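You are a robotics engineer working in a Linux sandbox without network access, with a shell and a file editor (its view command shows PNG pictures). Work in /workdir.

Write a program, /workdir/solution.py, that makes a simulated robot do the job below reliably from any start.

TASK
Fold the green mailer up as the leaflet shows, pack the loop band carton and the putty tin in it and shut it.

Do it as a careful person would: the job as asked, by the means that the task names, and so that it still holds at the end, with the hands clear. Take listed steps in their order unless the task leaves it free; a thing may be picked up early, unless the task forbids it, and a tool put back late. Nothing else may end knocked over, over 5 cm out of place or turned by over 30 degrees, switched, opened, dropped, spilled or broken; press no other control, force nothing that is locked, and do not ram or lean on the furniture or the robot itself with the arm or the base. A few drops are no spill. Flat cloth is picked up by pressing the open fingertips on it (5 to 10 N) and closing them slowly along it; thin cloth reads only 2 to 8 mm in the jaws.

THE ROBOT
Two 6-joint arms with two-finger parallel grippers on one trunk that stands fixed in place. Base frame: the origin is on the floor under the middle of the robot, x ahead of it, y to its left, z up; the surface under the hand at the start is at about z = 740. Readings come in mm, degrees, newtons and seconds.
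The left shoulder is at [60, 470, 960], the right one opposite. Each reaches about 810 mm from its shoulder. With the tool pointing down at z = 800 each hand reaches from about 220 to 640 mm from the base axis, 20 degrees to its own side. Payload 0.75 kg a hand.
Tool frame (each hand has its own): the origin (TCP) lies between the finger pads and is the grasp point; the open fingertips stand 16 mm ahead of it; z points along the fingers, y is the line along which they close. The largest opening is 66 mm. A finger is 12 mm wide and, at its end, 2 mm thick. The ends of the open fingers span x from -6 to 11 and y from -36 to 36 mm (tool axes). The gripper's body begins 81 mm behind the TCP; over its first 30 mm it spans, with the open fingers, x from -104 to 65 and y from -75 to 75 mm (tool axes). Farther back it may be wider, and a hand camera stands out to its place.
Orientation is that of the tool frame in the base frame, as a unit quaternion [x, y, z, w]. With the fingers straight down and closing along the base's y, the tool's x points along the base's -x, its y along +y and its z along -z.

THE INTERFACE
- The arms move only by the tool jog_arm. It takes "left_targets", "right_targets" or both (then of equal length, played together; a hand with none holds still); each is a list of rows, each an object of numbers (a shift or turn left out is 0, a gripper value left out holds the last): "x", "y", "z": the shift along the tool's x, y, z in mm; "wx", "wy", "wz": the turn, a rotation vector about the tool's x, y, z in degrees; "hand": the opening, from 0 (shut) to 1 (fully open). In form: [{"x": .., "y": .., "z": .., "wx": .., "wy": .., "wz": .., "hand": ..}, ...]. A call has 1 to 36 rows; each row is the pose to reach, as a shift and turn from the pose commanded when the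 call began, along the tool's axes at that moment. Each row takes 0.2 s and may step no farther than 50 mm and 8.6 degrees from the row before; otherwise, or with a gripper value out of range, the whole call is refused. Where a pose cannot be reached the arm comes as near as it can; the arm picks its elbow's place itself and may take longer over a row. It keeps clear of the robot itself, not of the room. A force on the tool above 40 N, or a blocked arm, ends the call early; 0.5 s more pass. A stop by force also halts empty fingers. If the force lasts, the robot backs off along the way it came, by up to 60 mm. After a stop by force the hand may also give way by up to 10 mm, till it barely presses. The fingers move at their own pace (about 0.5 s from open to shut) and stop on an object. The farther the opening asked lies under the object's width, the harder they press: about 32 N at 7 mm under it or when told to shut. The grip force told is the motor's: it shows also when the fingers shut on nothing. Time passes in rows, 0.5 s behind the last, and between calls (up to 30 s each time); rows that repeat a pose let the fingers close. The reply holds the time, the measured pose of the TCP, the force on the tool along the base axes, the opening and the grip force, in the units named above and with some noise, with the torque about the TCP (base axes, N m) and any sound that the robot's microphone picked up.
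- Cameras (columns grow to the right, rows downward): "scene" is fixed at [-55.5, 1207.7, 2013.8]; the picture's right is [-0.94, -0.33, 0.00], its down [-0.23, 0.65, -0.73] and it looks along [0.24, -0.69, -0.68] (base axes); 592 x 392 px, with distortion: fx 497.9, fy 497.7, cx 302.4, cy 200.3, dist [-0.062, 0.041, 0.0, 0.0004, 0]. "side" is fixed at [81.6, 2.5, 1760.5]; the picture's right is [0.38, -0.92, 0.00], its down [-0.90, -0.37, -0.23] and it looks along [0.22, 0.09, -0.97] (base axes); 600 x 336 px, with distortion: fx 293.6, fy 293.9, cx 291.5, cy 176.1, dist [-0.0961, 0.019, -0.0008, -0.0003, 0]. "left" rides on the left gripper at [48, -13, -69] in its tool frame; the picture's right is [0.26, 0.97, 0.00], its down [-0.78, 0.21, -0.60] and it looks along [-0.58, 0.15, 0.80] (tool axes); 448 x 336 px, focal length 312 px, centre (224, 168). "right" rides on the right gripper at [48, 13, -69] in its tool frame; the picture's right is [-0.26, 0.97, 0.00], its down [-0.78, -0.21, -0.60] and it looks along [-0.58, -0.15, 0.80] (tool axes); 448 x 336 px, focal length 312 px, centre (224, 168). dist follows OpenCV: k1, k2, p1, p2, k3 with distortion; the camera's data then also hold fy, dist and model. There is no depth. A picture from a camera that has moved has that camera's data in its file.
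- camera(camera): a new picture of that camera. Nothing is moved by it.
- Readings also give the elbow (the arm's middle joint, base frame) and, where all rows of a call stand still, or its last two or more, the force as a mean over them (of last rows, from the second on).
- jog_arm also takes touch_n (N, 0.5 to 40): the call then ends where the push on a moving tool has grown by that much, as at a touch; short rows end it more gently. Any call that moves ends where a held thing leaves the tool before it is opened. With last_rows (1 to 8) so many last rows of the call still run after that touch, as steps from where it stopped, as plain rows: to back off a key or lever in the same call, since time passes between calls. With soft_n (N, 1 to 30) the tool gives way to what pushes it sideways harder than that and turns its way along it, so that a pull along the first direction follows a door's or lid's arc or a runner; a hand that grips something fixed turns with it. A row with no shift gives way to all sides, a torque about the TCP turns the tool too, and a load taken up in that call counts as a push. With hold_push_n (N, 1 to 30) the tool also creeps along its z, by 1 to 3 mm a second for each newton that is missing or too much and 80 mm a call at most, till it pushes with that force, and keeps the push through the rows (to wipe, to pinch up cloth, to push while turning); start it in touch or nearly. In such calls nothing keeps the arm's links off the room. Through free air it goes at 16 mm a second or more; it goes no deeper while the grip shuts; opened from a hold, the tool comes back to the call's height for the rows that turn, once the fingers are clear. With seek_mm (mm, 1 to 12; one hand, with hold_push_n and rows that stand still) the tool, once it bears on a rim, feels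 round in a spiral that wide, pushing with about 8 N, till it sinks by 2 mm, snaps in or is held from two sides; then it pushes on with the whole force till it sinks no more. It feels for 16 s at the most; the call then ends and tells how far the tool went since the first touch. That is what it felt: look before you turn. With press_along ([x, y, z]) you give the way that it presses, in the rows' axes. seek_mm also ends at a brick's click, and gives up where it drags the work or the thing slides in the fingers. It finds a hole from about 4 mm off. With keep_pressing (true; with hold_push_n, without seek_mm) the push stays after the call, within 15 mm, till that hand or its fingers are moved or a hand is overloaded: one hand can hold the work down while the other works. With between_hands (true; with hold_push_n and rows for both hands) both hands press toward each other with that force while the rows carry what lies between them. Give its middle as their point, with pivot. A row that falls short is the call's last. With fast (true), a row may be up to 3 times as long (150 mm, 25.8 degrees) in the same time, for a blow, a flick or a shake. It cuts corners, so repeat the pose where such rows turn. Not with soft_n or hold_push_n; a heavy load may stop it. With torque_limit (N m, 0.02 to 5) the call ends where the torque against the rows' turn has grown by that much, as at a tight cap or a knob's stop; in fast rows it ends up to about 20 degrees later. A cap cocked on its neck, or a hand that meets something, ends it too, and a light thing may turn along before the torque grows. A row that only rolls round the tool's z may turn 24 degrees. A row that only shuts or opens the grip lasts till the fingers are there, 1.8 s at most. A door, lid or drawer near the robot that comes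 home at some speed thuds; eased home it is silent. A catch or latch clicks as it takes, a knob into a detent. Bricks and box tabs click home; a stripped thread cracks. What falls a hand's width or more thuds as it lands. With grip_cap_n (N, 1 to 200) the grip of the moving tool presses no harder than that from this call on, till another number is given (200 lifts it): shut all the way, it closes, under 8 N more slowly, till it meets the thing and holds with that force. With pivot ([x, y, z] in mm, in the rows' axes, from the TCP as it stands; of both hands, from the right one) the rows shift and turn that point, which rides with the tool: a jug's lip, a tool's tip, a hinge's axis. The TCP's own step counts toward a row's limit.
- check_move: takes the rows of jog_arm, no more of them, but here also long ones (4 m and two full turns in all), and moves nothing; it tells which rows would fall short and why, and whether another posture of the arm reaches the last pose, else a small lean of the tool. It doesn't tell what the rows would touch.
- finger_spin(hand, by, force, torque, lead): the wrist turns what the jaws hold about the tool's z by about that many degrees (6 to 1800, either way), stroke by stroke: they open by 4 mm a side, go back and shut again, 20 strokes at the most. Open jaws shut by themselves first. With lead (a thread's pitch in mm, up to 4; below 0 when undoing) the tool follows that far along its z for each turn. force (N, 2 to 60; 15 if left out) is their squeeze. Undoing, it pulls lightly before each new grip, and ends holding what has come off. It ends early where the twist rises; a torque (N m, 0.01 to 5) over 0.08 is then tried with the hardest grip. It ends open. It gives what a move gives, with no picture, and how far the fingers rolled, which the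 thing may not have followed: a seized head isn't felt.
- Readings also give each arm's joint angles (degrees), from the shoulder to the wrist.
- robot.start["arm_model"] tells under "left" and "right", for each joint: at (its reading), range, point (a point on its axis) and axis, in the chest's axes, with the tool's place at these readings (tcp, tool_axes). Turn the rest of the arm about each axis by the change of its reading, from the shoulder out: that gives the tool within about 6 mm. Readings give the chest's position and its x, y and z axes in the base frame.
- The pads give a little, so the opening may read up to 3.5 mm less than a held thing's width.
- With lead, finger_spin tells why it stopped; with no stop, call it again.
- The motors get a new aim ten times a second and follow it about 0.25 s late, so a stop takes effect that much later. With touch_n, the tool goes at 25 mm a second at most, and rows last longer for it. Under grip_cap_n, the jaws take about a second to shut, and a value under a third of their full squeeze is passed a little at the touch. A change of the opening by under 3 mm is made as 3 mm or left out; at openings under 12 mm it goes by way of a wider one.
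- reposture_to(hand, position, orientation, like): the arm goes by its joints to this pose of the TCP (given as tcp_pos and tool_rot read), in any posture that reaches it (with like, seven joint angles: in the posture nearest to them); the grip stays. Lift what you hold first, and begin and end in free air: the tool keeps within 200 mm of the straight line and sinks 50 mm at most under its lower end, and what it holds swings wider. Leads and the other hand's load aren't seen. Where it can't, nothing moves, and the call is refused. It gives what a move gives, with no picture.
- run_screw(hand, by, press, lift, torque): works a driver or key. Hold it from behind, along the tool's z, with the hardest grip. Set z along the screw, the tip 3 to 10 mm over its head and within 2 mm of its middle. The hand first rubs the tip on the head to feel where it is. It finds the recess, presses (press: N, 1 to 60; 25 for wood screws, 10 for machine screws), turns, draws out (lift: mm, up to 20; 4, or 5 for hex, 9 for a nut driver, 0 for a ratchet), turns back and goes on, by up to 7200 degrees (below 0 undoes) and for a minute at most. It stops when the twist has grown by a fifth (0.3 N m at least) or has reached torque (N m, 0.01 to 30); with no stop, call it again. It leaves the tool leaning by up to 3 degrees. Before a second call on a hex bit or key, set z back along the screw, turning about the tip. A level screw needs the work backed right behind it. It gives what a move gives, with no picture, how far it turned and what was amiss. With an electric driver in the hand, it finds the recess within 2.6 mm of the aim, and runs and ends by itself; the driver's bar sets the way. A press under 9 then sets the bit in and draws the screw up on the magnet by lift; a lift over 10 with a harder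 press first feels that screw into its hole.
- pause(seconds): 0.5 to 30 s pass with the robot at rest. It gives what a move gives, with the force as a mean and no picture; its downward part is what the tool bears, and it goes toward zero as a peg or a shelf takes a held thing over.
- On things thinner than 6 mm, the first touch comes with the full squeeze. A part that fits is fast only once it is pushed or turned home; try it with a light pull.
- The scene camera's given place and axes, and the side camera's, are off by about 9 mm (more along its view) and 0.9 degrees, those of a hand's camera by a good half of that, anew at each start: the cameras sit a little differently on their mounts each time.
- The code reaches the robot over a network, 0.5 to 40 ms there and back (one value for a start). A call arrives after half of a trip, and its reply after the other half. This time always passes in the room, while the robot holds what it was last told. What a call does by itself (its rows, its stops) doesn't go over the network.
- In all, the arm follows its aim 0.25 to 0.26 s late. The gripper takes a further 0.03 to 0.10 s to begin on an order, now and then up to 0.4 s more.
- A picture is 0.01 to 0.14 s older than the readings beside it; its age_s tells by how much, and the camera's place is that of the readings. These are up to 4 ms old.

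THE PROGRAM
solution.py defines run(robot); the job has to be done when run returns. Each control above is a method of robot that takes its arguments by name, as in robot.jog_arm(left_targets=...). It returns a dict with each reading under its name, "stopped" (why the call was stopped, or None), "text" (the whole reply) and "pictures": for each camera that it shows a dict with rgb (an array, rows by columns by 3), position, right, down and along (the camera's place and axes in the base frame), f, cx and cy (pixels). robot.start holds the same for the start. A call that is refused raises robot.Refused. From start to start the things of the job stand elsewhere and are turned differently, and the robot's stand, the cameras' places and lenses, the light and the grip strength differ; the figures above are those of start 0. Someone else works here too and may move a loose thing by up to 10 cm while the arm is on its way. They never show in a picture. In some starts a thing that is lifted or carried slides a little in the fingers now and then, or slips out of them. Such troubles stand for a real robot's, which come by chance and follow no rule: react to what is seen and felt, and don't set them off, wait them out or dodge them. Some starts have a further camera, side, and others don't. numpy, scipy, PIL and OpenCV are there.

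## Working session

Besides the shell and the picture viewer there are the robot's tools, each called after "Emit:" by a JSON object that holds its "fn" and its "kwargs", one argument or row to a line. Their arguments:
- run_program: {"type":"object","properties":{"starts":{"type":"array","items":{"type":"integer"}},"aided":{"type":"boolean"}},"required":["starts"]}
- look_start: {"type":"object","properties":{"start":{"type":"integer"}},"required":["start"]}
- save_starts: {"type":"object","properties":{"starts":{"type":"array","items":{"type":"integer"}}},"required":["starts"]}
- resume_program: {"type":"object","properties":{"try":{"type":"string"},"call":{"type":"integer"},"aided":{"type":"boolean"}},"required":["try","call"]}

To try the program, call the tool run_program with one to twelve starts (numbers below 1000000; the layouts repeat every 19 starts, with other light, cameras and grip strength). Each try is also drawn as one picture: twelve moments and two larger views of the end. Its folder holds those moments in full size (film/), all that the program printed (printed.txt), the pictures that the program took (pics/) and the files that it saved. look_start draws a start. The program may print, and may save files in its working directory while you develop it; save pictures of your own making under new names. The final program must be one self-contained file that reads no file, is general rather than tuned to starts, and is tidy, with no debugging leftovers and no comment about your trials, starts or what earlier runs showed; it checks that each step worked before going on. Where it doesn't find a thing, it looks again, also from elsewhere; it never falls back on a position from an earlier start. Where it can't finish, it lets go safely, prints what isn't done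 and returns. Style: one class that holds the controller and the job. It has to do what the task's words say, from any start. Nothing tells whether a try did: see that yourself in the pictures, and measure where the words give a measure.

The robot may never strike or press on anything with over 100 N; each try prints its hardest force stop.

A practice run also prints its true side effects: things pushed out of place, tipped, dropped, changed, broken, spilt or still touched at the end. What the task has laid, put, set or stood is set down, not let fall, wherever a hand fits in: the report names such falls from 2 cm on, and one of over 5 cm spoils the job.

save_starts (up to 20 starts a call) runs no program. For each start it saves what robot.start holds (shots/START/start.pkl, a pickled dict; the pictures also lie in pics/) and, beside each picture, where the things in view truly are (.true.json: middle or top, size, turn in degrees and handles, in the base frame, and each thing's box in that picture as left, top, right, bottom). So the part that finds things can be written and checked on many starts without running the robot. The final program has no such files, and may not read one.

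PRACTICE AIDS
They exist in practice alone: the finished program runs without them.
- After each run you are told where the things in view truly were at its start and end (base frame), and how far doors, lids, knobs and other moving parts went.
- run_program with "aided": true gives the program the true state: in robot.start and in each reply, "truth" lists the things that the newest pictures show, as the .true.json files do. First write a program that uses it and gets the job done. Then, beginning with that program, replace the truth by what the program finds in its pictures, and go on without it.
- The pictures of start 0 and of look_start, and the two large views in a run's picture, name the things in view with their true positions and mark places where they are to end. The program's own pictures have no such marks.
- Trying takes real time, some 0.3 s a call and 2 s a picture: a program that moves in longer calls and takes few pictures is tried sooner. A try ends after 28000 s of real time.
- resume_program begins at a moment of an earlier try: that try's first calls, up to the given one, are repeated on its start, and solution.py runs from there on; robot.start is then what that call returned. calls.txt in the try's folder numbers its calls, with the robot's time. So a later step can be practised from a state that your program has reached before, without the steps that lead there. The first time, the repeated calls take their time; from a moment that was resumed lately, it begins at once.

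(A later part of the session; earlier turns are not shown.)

```bash
cd /workdir && cat src/g_job.py src/c_see.py
```

```text
    # ---------------------------------------------------------------- the job

    def attempt(self, step):
        """Does a step; if it goes wrong, lets go and draws the hands back."""
        try:
            step()
        except Failed as trouble:
            self.note('TROUBLE', trouble, self.tsum())
            self.retreat()

    def repeat(self, what, step, done, doubts=()):
        """Does a step and looks at what came of it, up to four times."""
        for _ in range(4):
            self.attempt(step)
            self.inspect(*doubts)
            if done():
                return
            self.note('AGAIN', what)
        raise Failed(what)

    def bring(self, goal, slack=1.0):
        """Slides the mailer to where both hands can work on it."""
        def near():
            return (np.abs(self.box - goal) < slack * np.array([15, 20, 6])).all()

        if not near():
            self.repeat('the mailer is not within reach',
                        lambda: self.shift_mailer(goal + (0, 0, np.clip(goal[2] - self.box[2], -4, 4))), near)

    def make_back(self):
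        def step():
            if self.angles['back'] < 5:
                self.bring(FLAT_STATION)
            self.raise_back()

        self.inspect()
        self.repeat('the back wall does not stand', step, lambda: self.angles['back'] > 70,
                    [between('back', 0, 120), between('left wing', -40, 60),
                     *(between(hand + ' back ear', -60, 10) for hand in HANDS)])

    def make_front(self):
        def step():
            self.bring(FRONT_STATION, next(slacks))
            self.raise_front()

        slacks = iter((1.0, 0.6, 0.8, 1.0))
        self.repeat('the front wall does not stand', step, lambda: self.angles['front'] > 70,
                    [between('front', 0, 120), *(between(hand + ' front ear', -60, 10) for hand in HANDS)])

    def ears_in(self, hand):
        return self.angles[hand + ' wall'] > 30 or min(self.angles[f'{hand} {end} ear'] for end in ('front', 'back')) >= 75

    def rolled(self, hand):
        return self.angles[hand + ' wall'] > 80 and self.angles[hand + ' rim'] + self.angles[hand + ' lining'] > 140

    @staticmethod
    def ear_doubts(hand):
        return [between(f'{hand} {end} ear', -50, 110) for end in ('front', 'back')]

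    @staticmethod
    def side_doubts(hand):
        return [[{hand + part: angle for part, angle in zip(SIDE_PARTS, state)} for state in SIDE_STATES]]

    def make_ears(self, hand):
        for angle in (145, 152, 158):
            if self.ears_in(hand):
                return
            for end in ('front', 'back'):
                if self.angles[f'{hand} {end} ear'] < 75:
                    self.fold_ear(hand, end, angle)
            self.inspect(*self.ear_doubts(hand), hands=[hand])

    def make_side(self, hand):
        if not self.ears_in(hand):
            raise Failed(f'the {hand} ears do not stay in')
        if self.angles['back'] < 85.5:
            self.right_back(hand)
        if not self.rolled(hand):
            self.clicks = 0
        if sum(self.angles[hand + part] for part in SIDE_PARTS) > 110:
            self.catch_side(hand)
        else:
            self.lift_side(hand)
        self.tuck_side(hand)
        if self.clicks < 2:
            self.inspect(*self.side_doubts(hand), hands=[hand])
        if self.rolled(hand):
            self.seat_rim(hand)

    def holding(self, hand, *steps):
        """Has the other hand do these steps while this one holds the mailer by its front wall."""
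        worker = OTHER[hand]
        self.clamp(hand)
        self.inspect(*self.side_doubts(worker) if self.angles[worker + ' wall'] > 10 else [], hands=[worker])
        for step in steps:
            step(worker)
        self.unclamp(hand)

    def make_left_ears(self):
        self.repeat('the left ears do not stay in', lambda: self.holding('right', self.make_ears),
                    lambda: self.ears_in('left'), self.ear_doubts('left'))

    def roll_side(self, hand):
        """Rolls a side in till it stands and both its tabs have clicked."""
        try:
            self.repeat(f'the {hand} side is not rolled in',
                        lambda: self.holding(OTHER[hand], self.make_ears, self.make_side),
                        lambda: self.rolled(hand) and self.clicks >= 2, self.side_doubts(hand))
        except Failed:
            if not self.rolled(hand):
                raise
            print(f'The {hand} side stands, but its tabs were not heard to click home.')

    def pack_both(self):
        for item in (CARTON, TIN):
            self.repeat(f'the {item.name} is not packed', lambda: self.pack(item), lambda: self.lies_inside(item))
            self.packed.append(item.name)

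    def flap_inside(self):
        return self.angles['lid'] > 60 and self.local(self.on('flap', (301, 0, 0), self.angles))[0] > -74

    def shut(self):
        def step():
            if self.flap_inside():
                return self.press_lid()
            self.fold_flap()
            self.inspect(between('lid', 10, 70), between('flap', 0, 100), hands=['left'])
            self.tuck_flap()
            self.let_up(['right'], 50)

        self.repeat('the wings are not turned in', self.fold_wings,
                    lambda: self.angles['lid'] > 15 and min(self.angles[hand + ' wing'] for hand in HANDS) > 70,
                    [between('lid', 0, 70), *(between(hand + ' wing', -10, 100) for hand in HANDS)])
        self.repeat('the lid is not shut', step, lambda: self.angles['lid'] > 83 and self.flap_inside(), [LID_STATES])

    def clear_place(self):
        for item in (CARTON, TIN):
            self.set_aside(item)

    def stages(self):
        return [('find the mailer', self.survey),
                ('make room for folding', self.clear_place),
                ('stand the back wall up', self.make_back),
                ('stand the front wall up', self.make_front),
                ('fold the left ears in', self.make_left_ears),
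                ('fold the right ears in and roll the right side in', lambda: self.roll_side('right')),
                ('roll the left side in', lambda: self.roll_side('left')),
                ('pack the carton and the tin', self.pack_both),
                ('shut the lid', self.shut),
                ('take the hands away', self.park)]

    def give_up(self):
        """Lets go and draws back; if the hands cannot get away, at least opens them."""
        try:
            self.retreat()
        except Failed:
            for hand in HANDS:
                if not self.load or self.load[0] != hand:
                    self.robot.jog_arm(**{hand + '_targets': [{'hand': 0.6}] * 3})

    def work(self):
        stages = self.stages()
        for k, (_, stage) in enumerate(stages):
            try:
                stage()
            except Failed as trouble:
                self.give_up()
                print(f'Stopped: {trouble}. Not done: {"; ".join(what for what, _ in stages[k:])}.')
                return
        print('The mailer is folded, packed and shut.')


def run(robot):
    MailerPacker(robot).work()

    # ---------------------------------------------------------------- following the mailer as it is folded

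    def camera_on(self, picture, box):
        """A picture's camera in the frame of a mailer that lies at box."""
        place, axes = picture['camera']
        back = about_z(-np.radians(box[2]))
        return back @ (place - [*box[:2], TABLE]), back @ axes

    def match_edges(self, picture, box, shape, reach, among=True):
        """The card's edges that should show in a picture, and where green ends near each (nan if nowhere)."""
        place, axes = camera = self.camera_on(picture, box)
        points = borders(shape)
        pixels = project(picture, *camera, points)
        which = np.flatnonzero(among & (sample(picture['usable'], pixels) > 0.99) & ((points - place) @ axes[:, 2] > 30))
        if not len(which):
            return which, np.zeros((0, 2)), np.zeros((0, 2)), np.zeros(0)
        points, pixels = points[which], pixels[which]
        normals = (project(picture, *camera, borders(shape, which, 0.5)) - pixels)[:, ::-1] * [-1, 1]
        normals /= np.linalg.norm(normals, axis=1)[:, None] + 1e-9
        beside = pixels[:, None] + np.array([-2.4, -1.0, 1.0, 2.4])[:, None] * normals[:, None]
        depth, green = (a.reshape(-1, 4) for a in cast(shape, place, rays_of(picture, axes, beside)))
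        shows = ((green[:, 0] == green[:, 1]) & (green[:, 1] != green[:, 2]) & (green[:, 2] == green[:, 3])
                 & (np.abs(depth[:, 1:3].min(1) - np.linalg.norm(points - place, axis=1)) < 8))
        which, pixels, normals = which[shows], pixels[shows], (normals * np.where(green[:, :1], 1, -1))[shows]
        shifts = np.arange(-reach - 2, reach + 2.1, 0.5)
        line = pixels[:, None] + shifts[:, None] * normals[:, None]
        g, free = sample(picture['green'], line), sample(picture['usable'], line) > 0.99
        falls = ((g[:, 4:-5] >= 0.45) & (g[:, 5:-4] < 0.45) & (g[:, :-9] > 0.55) & (g[:, 7:-2] < 0.35)
                 & free[:, :-9] & free[:, 9:])
        shift = shifts[4:-5][np.where(falls, np.abs(shifts[4:-5]), np.inf).argmin(1)] + 0.25
        across = shift[:, None] + np.arange(-2.5, 2.6, 0.5)
        profile = sample(picture['chroma'], pixels[:, None] + across[..., None] * normals[:, None])
        slope = np.maximum(-np.diff(profile), 0) ** 2 + 1e-6
        shift += slope @ np.arange(-2.25, 2.3, 0.5) / slope.sum(1)
        return which, pixels, normals, np.where(falls.any(1), shift, np.nan)

    def fit_mailer(self, pictures, box, angles, doubts, ranges=(16, 10, 6, 4, 3)):
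        """Fits the mailer's place and the creases named in doubts (degrees) to the edges in the pictures.

        Gives place, angles and the share of the edges that were found.
        """
        names = list(doubts)
        start = np.array([*box, *(angles[name] for name in names)], float)
        spread, x = np.array([8, 8, 2.5, *doubts.values()], float), start.copy()
        for reach in ranges:
            states = [x] + [x + 0.1 * step for step in np.eye(len(x))]
            shapes = [shaped({**angles, **dict(zip(names, state[3:]))}) for state in states]
            slopes, misses = [], []
            for picture in pictures:
                which, pixels, normals, shift = self.match_edges(picture, x[:3], shapes[0], reach)
                moved = [project(picture, *self.camera_on(picture, state[:3]), borders(shape, which))
                         for state, shape in zip(states[1:], shapes[1:])]
                slopes.append(10 * ((np.array(moved) - pixels) * normals).sum(-1).T)
                misses.append(shift)
            slopes, misses = np.vstack(slopes), np.concatenate(misses)
            expected, found = len(misses), ~np.isnan(misses)
            slopes, misses, step = slopes[found], misses[found], np.zeros(len(x))
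            for scale in np.geomspace(reach / 2, max(0.6, reach / 8), 8):
                weights = 0.25 / (1 + ((misses - slopes @ step) / scale) ** 2) / max(1.0, scale)
                normal = slopes.T @ (weights[:, None] * slopes) + np.diag(spread ** -2)
                step = np.linalg.solve(normal, slopes.T @ (weights * misses) + (start - x) / spread ** 2)
            x = x + step
        share = (np.abs(misses - slopes @ step) < 1.5).sum() / max(expected, 60)
        return x[:3], {**angles, **dict(zip(names, x[3:]))}, share

    def cover(self, pictures, box, shape):
        """How much more green than other things the mailer's silhouette covers, in cells of three by three pixels."""
        corners = np.einsum('nij,nj->ni', shape[0][CORNER_PANELS], CORNERS) + shape[1][CORNER_PANELS]
        corners, total = corners @ turn(box[2] * Z).T + [*box[:2], TABLE], 0.0
        for picture in pictures:
            cells = np.int32(np.clip(project(picture, *picture['camera'], corners) - 1, -3000, 3000) * 8 / 3)
            mask = np.zeros(picture['votes'].shape, np.uint8)
            for outline in np.split(cells, np.flatnonzero(np.diff(CORNER_PANELS)) + 1):
                cv2.fillPoly(mask, [outline], 1, shift=3)
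            total += (mask * picture['votes']).sum()
        return total

    def scan(self, pictures, box, angles, guesses):
        """The angles with that guess, about some of the creases, at which the panels on them fit the pictures best."""
        family = list(guesses[0])
        for child, panel in PANELS.items():
            family += [child] * (panel.parent in family)
        among = np.isin(BORDERS[:, 0], [list(PANELS).index(member) for member in family])

        def score(guess):
            shape = shaped({**angles, **guess})
            shifts = np.concatenate([self.match_edges(picture, box, shape, 4, among)[3] for picture in pictures])
            return (np.nan_to_num(1 - 0.2 * np.abs(shifts), nan=-0.4).sum() + 0.3 * self.cover(pictures, box, shape)
                    - 0.02 * sum(abs(angle - angles[name]) for name, angle in guess.items()))

        return {**angles, **max(guesses, key=score)}

    def search_mailer(self, pictures, box, angles):
        """The place, within reach of a shove from box, at which the mailer's silhouette fits best."""
        shape = shaped(angles)
        for span, count in ((120, 9), (30, 5), (12, 5), (5, 3)):
            steps = np.stack(np.meshgrid(*[np.linspace(-span, span, count)] * 3), -1).reshape(-1, 3) * [1, 1, 0.4]
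            box = max(box + steps, key=lambda place: self.cover(pictures, place, shape))
        return box

    def watch_pose(self, hand, tilt=5.0, distance=350.0):
        return self.view_pose(hand, self.at(0, 50 * SIDE[hand], 20), distance, tilt, 0, 0)

    def fit_pictures(self, pictures, box, doubts):
        """Place, angles and the share of edges found; doubts holds lists of guesses, of which one each is right."""
        named = {name for guesses in doubts for name in guesses[0]}
        loose = {name: 4.0 for name, angle in self.angles.items()
                 if abs(angle) > 3 or name in named or self.angles.get(PANELS[name].parent, 0) > 30}
        box, angles, share = self.fit_mailer(pictures, box, self.angles, loose)
        if doubts:
            for guesses in list(doubts) * min(2, len(doubts)):
                angles = self.scan(pictures, box, angles, guesses)
            box, angles, share = self.fit_mailer(pictures, box, angles, loose, (8, 5, 4, 3))
        return box, angles, share

    def locate(self, doubts, hands):
        """Looks at the mailer from where the hands are and renews its place and angles; tells if they fit."""
        pictures = [self.look(hand) for hand in hands]
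        fit = self.fit_pictures(pictures, self.box, doubts)
        if fit[2] < 0.55:
            found = self.search_mailer(pictures, self.box, self.angles)
            fit = max(fit, self.fit_pictures(pictures, found, doubts), key=lambda fit: fit[2])
        if fit[2] > 0.35:
            self.box, self.angles = fit[:2]
        self.located({name for guesses in doubts for name in guesses[0]}, fit[2])
        return fit[2] > 0.35

    def inspect(self, *doubts, hands=HANDS):
        """Looks at the mailer from above; if that does not fit, again from elsewhere, with every crease in doubt."""
        for tilt, distance in ((5, 350), (-15, 400), (15, 420)):
            self.swing(**{hand: self.watch_pose(hand, tilt, distance) for hand in hands})
            if self.locate(doubts, hands):
                return
            doubts = [between(name, -40, 120) for name in self.angles]
        raise Failed('the mailer was lost from sight')
```

```bash
cd /workdir && cat src/e_shut.py; cat dev/go.sh dev/mk2.sh dev/final.py dev/t29.py dev/sum.py dev/lg.sh
```

```text
    # ---------------------------------------------------------------- shutting

    def wing_grip(self, hand, wing, lid, gap=0.0, back=0.0):
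        side = SIDE[hand]
        fingers = self.way(-cos(18), -side * sin(18), 0)
        flat = Pose(self.at(208, 117 * side, CARD / 2) - back * fingers, tool_axes(fingers, self.way(0, side, 0)), gap)
        return self.carried(flat, hand + ' wing', {}, {'back': self.angles['back'], 'lid': lid, hand + ' wing': wing})

    def fold_wings(self):
        """Turns both wings in and lowers the lid till the linings hold them."""
        def grips(*states, **more):
            return {hand: [self.wing_grip(hand, self.angles[hand + ' wing'] if wing is None else wing, lid, **more)
                           for wing, lid in states] for hand in HANDS}

        lid = self.angles['lid']
        self.swing(**{hand: self.wing_grip(hand, self.angles[hand + ' wing'], lid, 40, 70) for hand in HANDS})
        self.move(**grips((None, lid), gap=40), speed=80)
        self.pinch(**grips((None, lid)))
        self.note('pinched', self.tsum())
        self.move(**grips(*[(wing, 0) for wing in np.linspace(10, 94, 7)]), speed=40, spin=20, rest=2)
        self.note('turned', self.tsum())
        self.move(**grips(*[(94, lid) for lid in np.linspace(10, 55, 6)]), speed=40, spin=20, rest=2)
        self.note('lowered', self.tsum())
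        self.wait(10)
        self.move(**grips((90, 48)), speed=40)
        self.move(**grips((90, 48), gap=14), rest=3)
        self.note('opened', self.tsum())
        self.withdraw(left=55, right=55)
        self.move(**{hand: pose._replace(p=pose.p + self.way(0, 70 * SIDE[hand], 30)) for hand, pose in self.aim.items()})
        self.angles.update({'left wing': 88.0, 'right wing': 88.0, 'lid': 40.0})

    def flap_grip(self, flap, lid, gap=0.0, back=0.0):
        flat = Pose(self.at(280, 69 + back, CARD / 2), tool_axes(self.way(0, -1, 0), self.way(1, 0, 0)), gap)
        return self.carried(flat, 'flap', {}, {'back': self.angles['back'], 'lid': lid, 'flap': flap})

    def fold_flap(self):
        """Breaks the flap's crease, with the other hand on the rim."""
        lid, flap = self.angles['lid'], self.angles['flap']
        self.hold('right', self.finger('right', (-5, -94.5, 67), 50, 10), 12, left=self.flap_grip(flap, lid, 40, 70))
        self.move(left=self.flap_grip(flap, lid, 40), speed=80)
        self.pinch(left=self.flap_grip(flap, lid))
        self.note('pinched', self.tsum())
        self.move(left=[self.flap_grip(bend, 45 if lid < 52 else 22) for bend in np.linspace(10, 99, 8)],
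                  speed=40, spin=25, rest=2)
        self.note('turned', self.tsum())
        self.wait(10)
        self.move(left=[self.flap_grip(bend, 45) for bend in (90, 75, 60)], speed=40, spin=25)
        self.move(left=self.flap_grip(60, 45, 20), rest=3)
        self.withdraw(left=70)
        self.angles.update({'lid': 45.0, 'flap': 60.0})

    def fork(self, flap, lid, force=0.0, off=0.0, wider=0.0, least_slope=55):
        """The pose with one fingertip on the lid and one on the flap, astride the crease between them."""
        angles = {**self.angles, 'lid': lid, 'flap': flap}
        upper, lower = self.on('lid', (214, -30, 0), angles), self.on('flap', (276, -30, 0), angles)
        square = 180 - lid - flap / 2
        slope, gap = np.clip(square, least_slope, 82), np.linalg.norm(lower - upper) + wider
        across, inward = self.way(-sin(slope), 0, -cos(slope)), self.way(cos(slope), 0, -sin(slope))
        fingers = cos(22) * inward + self.way(0, -sin(22), 0)
        middle = lower - across * gap / 2 if square > slope else upper + across * gap / 2
        return Pose(middle - off * fingers, tool_axes(fingers, self.way(0, 1, 0)), gap,
                    self.way(force * sin(lid), 0, -force * cos(lid)))

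    def tuck_flap(self):
        """Leads the flap down behind the front wall and presses the lid shut."""
        lid, flap = self.angles['lid'], self.angles['flap']
        held = self.aim['right']._replace(push=-22 * Z)
        self.swing(left=self.fork(flap, lid, off=60))
        self.move(left=self.fork(flap, lid, off=6), right=held, speed=80)
        for state in [(flap, lid, 0)] + SHUT_PATH:
            pose = self.fork(*state)
            self.move(left=pose, right=held._replace(push=held.push - pose.push * [1, 1, 0]), speed=25, spin=15)
            self.note('pushed', state, self.pose('left').p - pose.p, self.tsum())
        self.move(left=self.fork(110, 72, wider=22, least_slope=68), right=held, speed=25, rest=2)
        self.note('opened', self.tsum())
        pose = self.aim['left']
        self.move(left=[pose._replace(p=pose.p + self.on('lid', (214, 0, 0), {**self.angles, 'lid': lid})
                                      - self.on('lid', (214, 0, 0), {**self.angles, 'lid': 72}), push=-4 * Z)
                        for lid in (75, 82, 91)], speed=25, rest=2)
        self.note('shut', self.tsum())
        self.wait(15)
        self.let_up(['left'], 40)
        self.angles.update({'lid': 88.0, 'flap': 92.0})

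    def press_lid(self):
        """Presses the lid down when its flap is inside the front wall already."""
        def presser(lid, force=0.0):
            tip = self.local(self.on('lid', (220, 0, 0), {**self.angles, 'lid': lid}))
            return self.finger('left', tip, 70, push=-force * Z)

        now = self.angles['lid']
        self.swing(left=raised(presser(now), 50))
        self.move(left=presser(now - 4), speed=80)
        self.move(left=[presser(lid, 6) for lid in np.linspace(now, 91, 4)], speed=25, rest=2)
        self.wait(25)
        self.let_up(['left'], 40)
#!/bin/sh
# dev/go.sh [RUN SNAP] [STOP]
cd /workdir
if [ $# -ge 2 ]; then echo "RESUME=('$1','$2'); STOP='$3'"; else echo "RESUME=None; STOP='$1'"; fi > dev/cfg.py
sh dev/mk2.sh dev/h.py dev/job.py dev/cfg.py
#!/bin/sh
cd /workdir; cat src/*.py dev/d.py dev/clash.py "$@" > solution.py; python3 -m py_compile solution.py
"""builds the final solution from src: drops the development notes"""
import glob,re,sys,ast
s=''.join(open(f).read() for f in sorted(glob.glob('/workdir/src/*.py')))
s="".join(l for l in s.splitlines(True) if not re.match(r"\s*(if [^:]*: )?self\.(note|located|shot)\(",l))
s=re.sub(r'\n\n\n(    \S)',r'\n\n\1',s)
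s=s.replace("except Failed as trouble:\n            self.retreat()","except Failed:\n            self.retreat()")
assert not re.search(r'tsum|titem|\.note|\.shot',s); ast.parse(s)
open(sys.argv[1] if len(sys.argv)>1 else '/workdir/solution.py','w').write(s)
print(len(s.splitlines()),'lines; longest',max(map(len,s.splitlines())))
import glob,re,sys
for n in sys.argv[1:]:
  for r in sorted(glob.glob(f'/workdir/runs/{int(n):03d}_start*')):
    out=[]; side='R'; on=False
    for l in open(r+'/log.txt'):
        if 'SNAP ears' in l: on=True
        if 'SNAP right' in l: side='L'
        if 'SNAP left' in l: break
        m=re.match(r'\s*\d+ (rolled|pinched|leaned|seated)\s+(\d)?',l)
        if on and m:
            g=lambda k:(re.search(side+k+r':([\d.-]+)',l) or [0,'0'])[1]
            out.append((f' |{side} ' if m[1]=='rolled' else '')+f"{m[1][0]}{m[2] or ''}:{float(g('WT')):.0f}/{float(g('IW')):.0f}")
    print(r.split('/')[-1][:12].ljust(12),' '.join(out))
# python3 dev/sum.py RUN : troubles and true end angles
import sys,glob,pickle,re
for f in sorted(glob.glob('/workdir/runs/%03d_start*'%int(sys.argv[1])),key=lambda f:int(f.split('start')[1])):
    t={}
    for x in pickle.load(open(f+'/rec.pkl','rb')):
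        for y in x['reply'].get('truth',[]): t[y['name']]=y
    a={''.join(w[0] for w in k.split()[2:]).upper():v['now'] for k,v in t.items() if 'now' in v}
    L=[re.sub(' +',' ',l.strip()) for l in open(f+'/log.txt')]; st=''; pr={}
    for l in L:
        w=l.split()
        if len(w)>2 and w[1]=='SNAP': st=w[2]
        if len(w)>2 and w[1]=='pry': pr[st]=pr.get(st,0)+1
    print(f.split('_')[-1],'end' if any('SNAP end' in l for l in L) else 'NOT ENDED','L',a.get('L'),'TF',a.get('TF'),'off',{k:v for k,v in a.items() if abs(v-90)>2.5},'pry',list(pr.values()),[l for l in L if ' LOC ' in l][-1].split('sh')[1][:30])
    for l in L:
        if re.search('TROUBLE|AGAIN|GAVE|carried False|stopped in(?!.*left the tool)|out of reach|Traceback',l): print('    ',l[:150])
#!/bin/bash
# lg.sh RUNNO:START [from] [width] [grep -v pattern]
cd /workdir; R=runs/$(printf %03d ${1%%:*})_start${1##*:}; echo "== $R"; sed 's/  */ /g' $R/log.txt | tail -n +${2:-1} | grep -v -E "${4:-^$}" | cut -c1-${3:-200}
```

```bash
cd /workdir && cat dev/d.py | head -80; grep -h " pry " runs/080_*/log.txt | sed 's/  */ /g' | cut -c1-200 | head -100
```

```text
import pickle, time, traceback
class Spy:
    def __init__(s,robot,dev): s._r=robot; s._d=dev; s.start=robot.start; s.Refused=robot.Refused
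    def __getattr__(s,name):
        def call(**kw):
            r=getattr(s._r,name)(**kw); s._d.seen(name,kw,r); return r
        return call
def fmt(v,d=0):
    if isinstance(v,(np.ndarray,list,tuple)): return ','.join(fmt(t,d) for t in v)
    if isinstance(v,(float,np.floating)): return f'{v:.{d}f}'
    return str(v)
class Dev(MailerPacker):
    def __init__(s,robot):
        s.f=open('log.txt','w'); s.rec=[]; s.n=0; s.tag=''; s.loud=False; s.ta={}; s.truth=robot.start.get('truth'); s.snaps={}; s.tbox=None
        if 'arm_model' in robot.start and len(robot.start.get('pictures',{}))>2: MailerPacker.__init__(s,Spy(robot,s))
        else: s.robot=Spy(robot,s); s.reading=robot.start
    def note(s,*a): print(s.n,*[fmt(x,2) for x in a],file=s.f,flush=True)
    def tsum(s):
        t=s.truth or []; o=[]
        for x in t:
            n=x['name']
            if n=='green mailer': s.tbox=np.array([*x['centre'][:2],x['yaw']+90.]); o.append('@%d,%d,%d y%d t%d'%(*x['centre'],x['yaw']+90,x['tilt']))
            elif 'now' in x:
                k=''.join(w[0] for w in n.split()[2:]).upper(); s.ta[k]=x['now']
                if abs(x['now'])>0.5: o.append(k+':%g'%x['now'])
        return ' '.join(sorted(o))
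    def seen(s,name,kw,r):
        s.n+=1
        if 'truth' in r: s.truth=r['truth']
        d=dict(kind='cam' if name=='camera' else name,n=s.n,tag=s.tag,cam=kw.get('camera'),reply=dict(r),state={k:v for k,v in s.reading.items() if k not in('pictures','text','truth')},box=None if s.box is None else s.box.copy(),errors={h:e.copy() for h,e in s.errors.items()})
        s.rec.append(d); t=s.tsum()
        if name=='camera' and s.loud: s.note('cam',kw['camera'],s.tag,t)
    def play(s,plan):
        stop=MailerPacker.play(s,plan); ok=not stop; r=s.reading
        extra=[l[:110] for l in r['text'].split('\n') if not l.startswith(('t:','left_','right_','chest','left joints allow','right joints allow','truth','stops so'))]
        s.rec[-1]['cmd']=dict(s.command); s.rec[-1]['aim']={h:tuple(a) for h,a in s.aim.items()}
        if s.loud or not ok or extra:
            o=[]
            for h,rows in plan.items():
                a=rows[-1][0]; p=s.pose(h); B=about_z(-np.radians(s.box[2])) if s.box is not None else np.eye(3)
                o.append(f"{h[0]} {fmt(s.local(a.p)) if s.box is not None else ''} e {fmt(B@(p.p-a.p),1)} F {fmt(B@r[h+'_ft_force'])} g{p.gap:.0f}")
            s.note(s.tag,' | '.join(o),(r['stopped'] or '')[:60],*extra,s.tsum())
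        return stop
    def shot(s,*cams,tag=None):
        if tag is not None: s.tag=tag
        for c in cams: s.robot.camera(camera=c)
    SKIP=('robot','f','rec','snaps','reading','truth','ta')
    def snap(s,name):
        st={k:v for k,v in s.__dict__.items() if k not in s.SKIP}; st['aim']={h:tuple(a) for h,a in s.aim.items()}
        pickle.dump(st,open(f'snap_{name}.pkl','wb')); s.note('SNAP',name)
    def restore(s,run,name):
        st=pickle.load(open(f'/workdir/runs/{run}/snap_{name}.pkl','rb')); s.__dict__.update(st); s.aim={h:Pose(*a) for h,a in st['aim'].items()}
def finger(d,uvw,f,inward,gap,push=(0,0,0),cam=-1):
    """pose with the outer finger's inner tip edge at uvw; inward = way toward the other finger"""
    z=unit(d.way(*f)); y=d.way(*inward); y=unit(y-z*(y@z)); R=tool_axes(z,cam*np.cross(y,z))
    return Pose(d.at(*uvw)+y*gap/2,R,gap,d.way(*push))
def run(robot):
    d=Dev(robot)
    try: main(d)
    except Exception: d.note(traceback.format_exc()[-700:])
    finally: pickle.dump(d.rec,open('rec.pkl','wb'))
83 pry 4.90 0.95,-0.19,-1.11 @294,28,742 y6 t0 LLW:44.7
122 pry 4.97 -5.02,1.45,-8.33 @414,4,741 y0 t0 BW:88.3 FW:36.1 RBE:-32.3
199 pry 5.50 -0.18,1.48,0.30 @404,1,742 y0 t0 BW:87.9 FW:87.4 LBE:84.8 LFE:84.2 RBE:88.9 RFE:84.1 RIW:10 ROW:46.7 RWT:10.9
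239 pry 7.56 0.31,-1.63,0.99 @407,-4,743 y-1 t1 FW:88.2 LBE:86.6 LFE:84.8 LIW:10.1 LLW:-3.9 LOW:46.1 LWT:11 RBE:89.5 RFE:89.5 RIW:88.3 ROW:89.6 RWT:91.1
83 pry 5.30 0.10,0.21,-1.20 @300,11,742 y13 t0 LLW:44.4
121 pry 5.23 -5.25,1.78,-7.73 @408,-3,741 y-1 t0 BW:88.1 FW:36.8 RBE:-34.2
196 pry 5.68 0.30,1.21,1.07 @399,-6,742 y1 t0 BW:87.6 FW:87.6 LBE:85.4 LFE:84.8 RBE:89 RFE:84.5 RIW:9.5 ROW:47.3 RWT:10.4
236 pry 17.69 2.37,-8.54,13.77 @395,-6,743 y0 t1 FW:88 LBE:85.2 LFE:84.7 LLW:-3.8 RBE:89.5 RFE:89.5 RIW:88.9 ROW:89.5 RWT:90.5
245 pry 17.35 2.58,-8.69,13.34 @395,-6,743 y0 t1 FW:88 LBE:85.2 LFE:84.6 LLW:-3.8 RBE:89.5 RFE:89.5 RIW:88.9 ROW:89.5 RWT:90.4
254 pry 16.83 2.30,-8.45,13.32 @394,-6,743 y0 t1 FW:88 LBE:85.2 LFE:84.6 LLW:-3.8 RBE:89.5 RFE:89.5 RIW:88.9 ROW:89.5 RWT:90.4
263 pry 17.14 2.26,-8.95,13.61 @393,-6,743 y1 t1 FW:88.1 LBE:85.2 LFE:84.6 LLW:-3.8 RBE:89.5 RFE:89.5 RIW:89 ROW:89.5 RWT:90.4
292 pry 7.89 -0.27,-0.94,0.39 @393,-8,743 y-1 t1 FW:88.3 LBE:85.3 LFE:84.9 LIW:9.9 LLW:-3.8 LOW:46.4 LWT:10.8 RBE:89.5 RFE:89.5 RIW:89 ROW:89.6 RWT:90.3
112 pry 5.23 0.46,-0.83,-0.82 @295,27,742 y11 t0 LLW:45.9
150 pry 5.37 12.33,2.84,2.88 @414,5,741 y-1 t0 BW:88.8 RBE:-32.3
159 pry 6.88 10.84,3.72,2.26 @416,6,741 y-2 t0 BW:88.8 RBE:-32.3
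168 pry 8.33 11.92,5.76,1.17 @418,6,741 y-3 t0 BW:88.7 RBE:-32.3
178 pry 9.92 -5.12,1.06,-7.01 @419,5,742 y-3 t0 BW:88.7 FW:38.6 RBE:-32.3
252 pry 5.49 0.96,1.64,0.42 @402,-1,742 y1 t0 BW:87.9 FW:87.2 LBE:84.2 LFE:84.3 RBE:88.3 RFE:84.2 RIW:9.1 ROW:47.8 RWT:9.9
292 pry 18.83 -0.21,-10.01,13.83 @404,1,742 y0 t1 FW:88.2 LBE:84 LFE:84.1 LLW:-2.7 RBE:89.5 RFE:89.5 RIW:89.1 ROW:89.5 RWT:90.2
301 pry 18.75 2.44,-9.20,13.99 @404,1,742 y0 t1 FW:88.3 LBE:84 LFE:84.1 LLW:-2.7 RBE:89.5 RFE:89.5 RIW:89.2 ROW:89.5 RWT:90.2
310 pry 17.84 2.85,-8.91,15.14 @404,2,743 y0 t2 FW:88.3 LBE:84 LFE:84.1 LLW:-2.7 RBE:89.5 RFE:89.5 RIW:89.2 ROW:89.5 RWT:90.1
319 pry 17.88 1.22,-10.13,13.29 @404,2,744 y0 t2 FW:88.3 LBE:83.9 LFE:84.1 LLW:-2.7 RBE:89.5 RFE:89.5 RIW:89.2 ROW:89.5 RWT:90.1
347 pry 6.14 -0.35,-2.52,0.61 @403,-1,743 y-1 t2 FW:88.5 LBE:85.3 LFE:85.2 LIW:9.4 LLW:-2.7 LOW:47.1 LWT:10.2 RBE:89.5 RFE:89.5 RIW:89.3 ROW:89.6 RWT:90
119 pry 5.60 0.60,-0.07,-1.56 @302,13,742 y9 t0 LLW:44.6
159 pry 6.05 -6.16,1.33,-10.15 @418,1,741 y-1 t0 BW:88.6 FW:34.3 RBE:-30.9
235 pry 6.26 -0.89,1.61,0.59 @404,4,742 y0 t0 BW:86.9 FW:87 LBE:85.3 LFE:85 RBE:83.9 RFE:84.6 RIW:9.3 ROW:47.7 RWT:10.1
275 pry 7.35 2.79,-3.32,5.20 @406,-2,742 y-2 t1 FW:87.8 LBE:85.2 LFE:84.9 LIW:9.8 LLW:-3.3 LOW:47.7 LWT:10.6 RBE:89.5 RFE:89.5 RIW:88 ROW:89.5 RWT:91.4
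117 pry 4.41 0.83,-0.85,-0.43 @301,34,742 y7 t0 LLW:46
157 pry 5.44 -5.15,1.22,-7.33 @407,6,741 y-2 t0 BW:88.9 FW:37.4 RBE:-33.3
231 pry 6.34 0.38,2.13,1.02 @399,-1,742 y0 t0 BW:87.9 FW:87.2 LBE:84 LFE:83.9 RBE:87.8 RFE:84.1 RIW:9.5 ROW:47.5 RWT:10.3
272 pry 19.13 1.21,-10.06,14.09 @396,0,742 y-1 t0 FW:88.3 LBE:83.9 LFE:83.8 RBE:89.5 RFE:89.5 RIW:89.1 ROW:89.5 RWT:90.2
281 pry 18.18 1.91,-9.70,14.48 @397,0,743 y0 t1 FW:88.3 LBE:83.8 LFE:83.7 LLW:-2.1 RBE:89.5 RFE:89.5 RIW:89.1 ROW:89.5 RWT:90.2
290 pry 18.58 2.56,-9.53,14.60 @397,1,743 y0 t1 BW:88.4 FW:88.4 LBE:83.8 LFE:83.7 LLW:-2.1 RBE:89.5 RFE:89.5 RIW:89.2 ROW:89.5 RWT:90.2
299 pry 17.71 2.06,-9.14,14.04 @397,1,743 y0 t1 FW:88.4 LBE:83.8 LFE:83.7 LLW:-2.1 RBE:89.5 RFE:89.5 RIW:89.2 ROW:89.5 RWT:90.2
328 pry 8.02 0.00,-1.14,0.72 @397,-2,743 y-2 t1 FW:88.5 LBE:85.3 LFE:85.3 LIW:9.6 LLW:-2.1 LOW:47.1 LWT:10.4 RBE:89.5 RFE:89.5 RIW:89.3 ROW:89.6 RWT:90.1
86 pry 4.50 0.39,-0.67,-1.06 @296,34,742 y6 t0 LLW:45.1
126 pry 5.14 -6.04,1.79,-8.87 @416,3,741 y-1 t0 BW:89.2 FW:35.3 RBE:-33.5
201 pry 4.28 -0.10,1.76,1.58 @408,-3,742 y1 t0 BW:87.8 FW:87.3 LBE:84 LFE:84.3 RBE:88.4 RFE:84.1 RIW:9.4 ROW:47.1 RWT:10.2
241 pry 18.40 0.78,-10.78,16.59 @400,-3,743 y0 t1 BW:88.4 FW:88.1 LBE:83.9 LFE:84.2 LLW:-2.8 RBE:89.5 RFE:89.5 RIW:87.6 ROW:89.6 RWT:91.8
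250 pry 19.44 2.48,-10.44,17.03 @399,-3,743 y0 t1 BW:88.4 FW:88.1 LBE:83.9 LFE:84.1 LLW:-2.8 RBE:89.5 RFE:89.5 RIW:87.6 ROW:89.6 RWT:91.7
259 pry 18.75 1.78,-10.64,17.75 @399,-3,743 y0 t1 BW:88.5 FW:88.1 LBE:83.8 LFE:84.1 LLW:-2.8 RBE:89.5 RFE:89.5 RIW:87.6 ROW:89.6 RWT:91.7
268 pry 18.25 1.67,-11.14,16.58 @398,-3,743 y0 t1 BW:88.6 FW:88.1 LBE:83.8 LFE:84.1 LLW:-2.8 RBE:89.5 RFE:89.5 RIW:87.7 ROW:89.6 RWT:91.7
296 pry 2.56 1.17,-0.36,1.47 @398,-6,743 y0 t1 FW:88.3 LBE:85.1 LFE:84.7 LIW:9.3 LLW:-2.8 LOW:44.7 LWT:10.1 RBE:89.5 RFE:89.5 RIW:87.8 ROW:89.6 RWT:91.6
117 pry 4.89 -0.17,0.83,-1.28 @297,24,742 y12 t0 LLW:44.3
169 pry 4.75 13.35,5.07,0.34 @411,7,741 y-4 t0 BW:88.9 FW:10.1 RBE:-32.1
178 pry 12.56 -0.38,4.04,-9.40 @412,7,741 y-5 t0 BW:88.9 FW:46.9 RBE:-32.1
252 pry 5.79 0.13,1.59,0.15 @402,-3,742 y1 t0 BW:87.6 FW:87.1 LBE:83.9 LFE:83.6 RBE:86.5 RFE:84 RIW:9.6 ROW:47.2 RWT:10.4
293 pry 17.51 -0.29,-11.07,16.38 @403,1,742 y0 t0 BW:88.2 FW:88 LBE:83.8 LFE:83.4 RBE:89.5 RFE:89.5 RIW:90.5 ROW:89.5 RWT:88.8
302 pry 20.22 1.00,-9.82,15.96 @403,2,742 y0 t0 BW:88.3 FW:88 LBE:83.8 LFE:83.4 RBE:89.5 RFE:89.5 RIW:90.6 ROW:89.5 RWT:88.8
311 pry 17.06 1.94,-10.92,16.20 @403,2,743 y0 t1 BW:88.4 FW:88.1 LBE:83.7 LFE:83.4 RBE:89.5 RFE:89.5 RIW:90.6 ROW:89.5 RWT:88.8
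320 pry 19.82 1.54,-10.05,15.76 @403,3,742 y0 t1 BW:88.4 FW:88.1 LBE:83.7 LFE:83.4 RBE:89.5 RFE:89.5 RIW:90.6 ROW:89.5 RWT:88.7
351 pry 2.03 -2.55,-4.81,0.40 @401,-1,742 y-1 t1 FW:88.1 LBE:83.7 LFE:83.3 RBE:89.5 RFE:89.5 RIW:90.7 ROW:89.5 RWT:88.6
402 pry 4.16 -1.61,-5.53,1.55 @403,-8,742 y-3 t0 FW:86.7 LBE:77.3 LFE:77.6 LOW:5.7 LWT:10.8 RBE:89.5 RFE:89.5 RIW:91.3 ROW:89.5 RWT:88.1
412 pry 3.27 -2.74,-5.08,1.34 @402,-9,742 y-3 t0 FW:87.5 LBE:77.6 LFE:77.6 LOW:6.2 LWT:12.1 RBE:89.5 RFE:89.5 RIW:91.3 ROW:89.5 RWT:88
422 pry 3.88 -2.18,-3.85,1.81 @402,-8,742 y-2 t1 FW:87.7 LBE:77.9 LFE:77.7 LOW:6.1 LWT:11.9 RBE:89.5 RFE:89.5 RIW:91.3 ROW:89.5 RWT:88
100 pry 2.50 -4.57,-7.69,1.34 @297,23,742 y9 t0 LLW:11.2
110 pry 11.12 -3.03,-3.23,-2.03 @297,24,742 y8 t0 LLW:54.8
148 pry 5.07 -3.75,1.78,-6.98 @411,4,741 y-1 t0 BW:88.6 FW:37.9 RBE:-32.4
223 pry 5.73 0.27,1.85,1.38 @397,-4,742 y0 t0 BW:88.4 FW:87.3 LBE:87.7 LFE:84.2 RBE:89.1 RFE:84.2 RIW:9.7 ROW:47.3 RWT:10.6
263 pry 17.51 2.76,-10.11,12.85 @397,-3,743 y0 t1 FW:87.9 LBE:87.6 LFE:84.1 LLW:-2.9 RBE:89.5 RFE:89.5 RIW:88 ROW:89.5 RWT:91.3
272 pry 17.62 2.33,-9.06,14.06 @397,-3,743 y0 t1 FW:88 LBE:87.5 LFE:84.1 LLW:-2.9 RBE:89.5 RFE:89.5 RIW:88 ROW:89.6 RWT:91.3
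281 pry 16.91 2.00,-8.99,13.20 @397,-3,743 y-1 t1 FW:88 LBE:87.5 LFE:84.1 LLW:-2.9 RBE:89.5 RFE:89.5 RIW:88.1 ROW:89.6 RWT:91.3
290 pry 16.79 0.82,-9.14,13.55 @397,-3,743 y-1 t1 FW:88 LBE:87.5 LFE:84 LLW:-2.9 RBE:89.5 RFE:89.5 RIW:88.1 ROW:89.6 RWT:91.2
319 pry 3.34 -0.25,-0.66,0.57 @398,-4,743 y-2 t1 FW:88 LBE:87.5 LFE:84.5 LIW:9.3 LLW:-2.8 LOW:45 LWT:10.1 RBE:89.5 RFE:89.5 RIW:88.1 ROW:89.6 RWT:91.2
108 pry 4.60 0.50,-0.67,-0.89 @288,33,742 y9 t0 LLW:45.9
146 pry 6.39 14.11,6.45,0.47 @414,0,741 y-1 t0 BW:87.1 FW:11.7 RBE:-33.1
155 pry 15.48 2.84,3.19,-5.41 @416,1,741 y-2 t0 BW:87.1 FW:52.1 RBE:-33.1
230 pry 2.13 -0.23,1.63,0.16 @399,-6,742 y0 t0 BW:88.1 FW:87.2 LBE:85.7 LFE:84.4 RBE:88.6 RFE:83.9 RIW:9.1 ROW:46.3 RWT:9.9
270 pry 7.72 1.12,-1.23,1.24 @400,-9,742 y-1 t1 FW:87.9 LBE:85.5 LFE:84.7 LIW:9.7 LLW:-4.4 LOW:46.9 LWT:10.6 RBE:89.5 RFE:89.5 RIW:88.4 ROW:89.5 RWT:90.9
111 pry 5.26 0.15,-0.02,-1.11 @302,28,742 y11 t0 LLW:44.7
149 pry 4.64 10.93,3.71,-0.77 @416,6,741 y1 t0 BW:86.5 RBE:-29.8
160 pry 5.46 15.09,6.62,0.41 @418,7,741 y0 t0 BW:86.4 FW:12.2 RBE:-29.8
169 pry 13.36 2.07,2.98,-4.73 @418,7,742 y0 t0 BW:86.4 FW:52.4 RBE:-29.8
244 pry 2.52 0.30,3.03,-0.38 @408,-1,742 y1 t0 BW:88 FW:87.8 LBE:84.2 LFE:83.5 RBE:89.6 RFE:84.4 RIW:9.3 ROW:46.4 RWT:10
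285 pry 19.17 0.76,-9.94,15.78 @410,0,743 y0 t1 BW:88.3 FW:88 LBE:84 LFE:83.3 LLW:-3.9 RBE:89.5 RFE:89.5 RIW:89.3 ROW:89.5 RWT:90
294 pry 18.70 0.42,-9.08,15.20 @409,0,743 y0 t1 BW:88.4 FW:88 LBE:84 LFE:83.3 LLW:-3.9 RBE:89.5 RFE:89.5 RIW:89.3 ROW:89.5 RWT:90
303 pry 18.25 1.19,-9.10,15.09 @409,1,743 y0 t1 FW:88 LBE:84 LFE:83.3 LLW:-3.9 RBE:89.5 RFE:89.5 RIW:89.4 ROW:89.5 RWT:90
312 pry 19.11 1.49,-9.34,16.13 @409,1,743 y0 t2 BW:88.5 FW:88.1 LBE:84 LFE:83.3 LLW:-3.9 RBE:89.5 RFE:89.5 RIW:89.4 ROW:89.5 RWT:89.9
341 pry 4.78 -0.53,-2.02,0.62 @409,-3,742 y-1 t1 FW:88.3 LBE:85.3 LFE:85 LIW:8.9 LLW:-3.9 LOW:46.7 LWT:9.7 RBE:89.5 RFE:89.5 RIW:89.5 ROW:89.5 RWT:89.9
91 pry 4.21 0.46,-1.16,-0.56 @295,26,742 y13 t0 LLW:46.2
130 pry 5.11 11.72,4.51,-0.52 @413,8,741 y0 t0 BW:88.7 RBE:-32.9
140 pry 6.33 11.73,3.93,1.33 @414,8,741 y0 t0 BW:88.7 FW:2.8 RBE:-32.9
152 pry 8.32 -2.44,0.98,-5.14 @415,9,741 y0 t0 BW:88.7 FW:42.8 RBE:-32.9
228 pry 2.14 -0.81,2.34,0.12 @401,0,742 y1 t0 BW:88.1 FW:87.7 LBE:85.2 LFE:84.3 RBE:88.5 RFE:84.4 RIW:8.8 ROW:46.7 RWT:9.6
269 pry 4.15 -0.12,-2.57,0.98 @405,-2,743 y-1 t1 FW:87.9 LBE:85.1 LFE:84.7 LIW:8.9 LLW:-3.4 LOW:47.4 LWT:9.7 RBE:89.5 RFE:89.5 RIW:90.6 ROW:89.5 RWT:88.8
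105 pry 5.33 -0.31,-0.60,-0.98 @286,14,742 y13 t0 LLW:45
146 pry 5.63 12.48,4.08,2.49 @405,0,741 y-2 t0 BW:89.4 RBE:-32
155 pry 6.31 11.29,5.40,-0.15 @407,0,741 y-3 t0 BW:89.4 RBE:-31.9
166 pry 7.71 -5.21,2.56,-7.72 @409,0,741 y-4 t0 BW:89.3 FW:36.8 RBE:-31.9
242 pry 5.34 -0.22,1.90,1.07 @394,-5,742 y0 t0 BW:87.3 FW:87.2 LBE:82.9 LFE:84 RBE:86.3 RFE:84.1 RIW:9.5 ROW:47.4 RWT:10.3
283 pry 6.28 -0.77,-0.93,-0.10 @396,-9,742 y-2 t1 FW:87.9 LBE:84.9 LFE:84.6 LIW:9.7 LLW:-2.2 LOW:46.5 LWT:10.5 RBE:89.5 RFE:89.5 RIW:87.3 ROW:89.6 RWT:92
```

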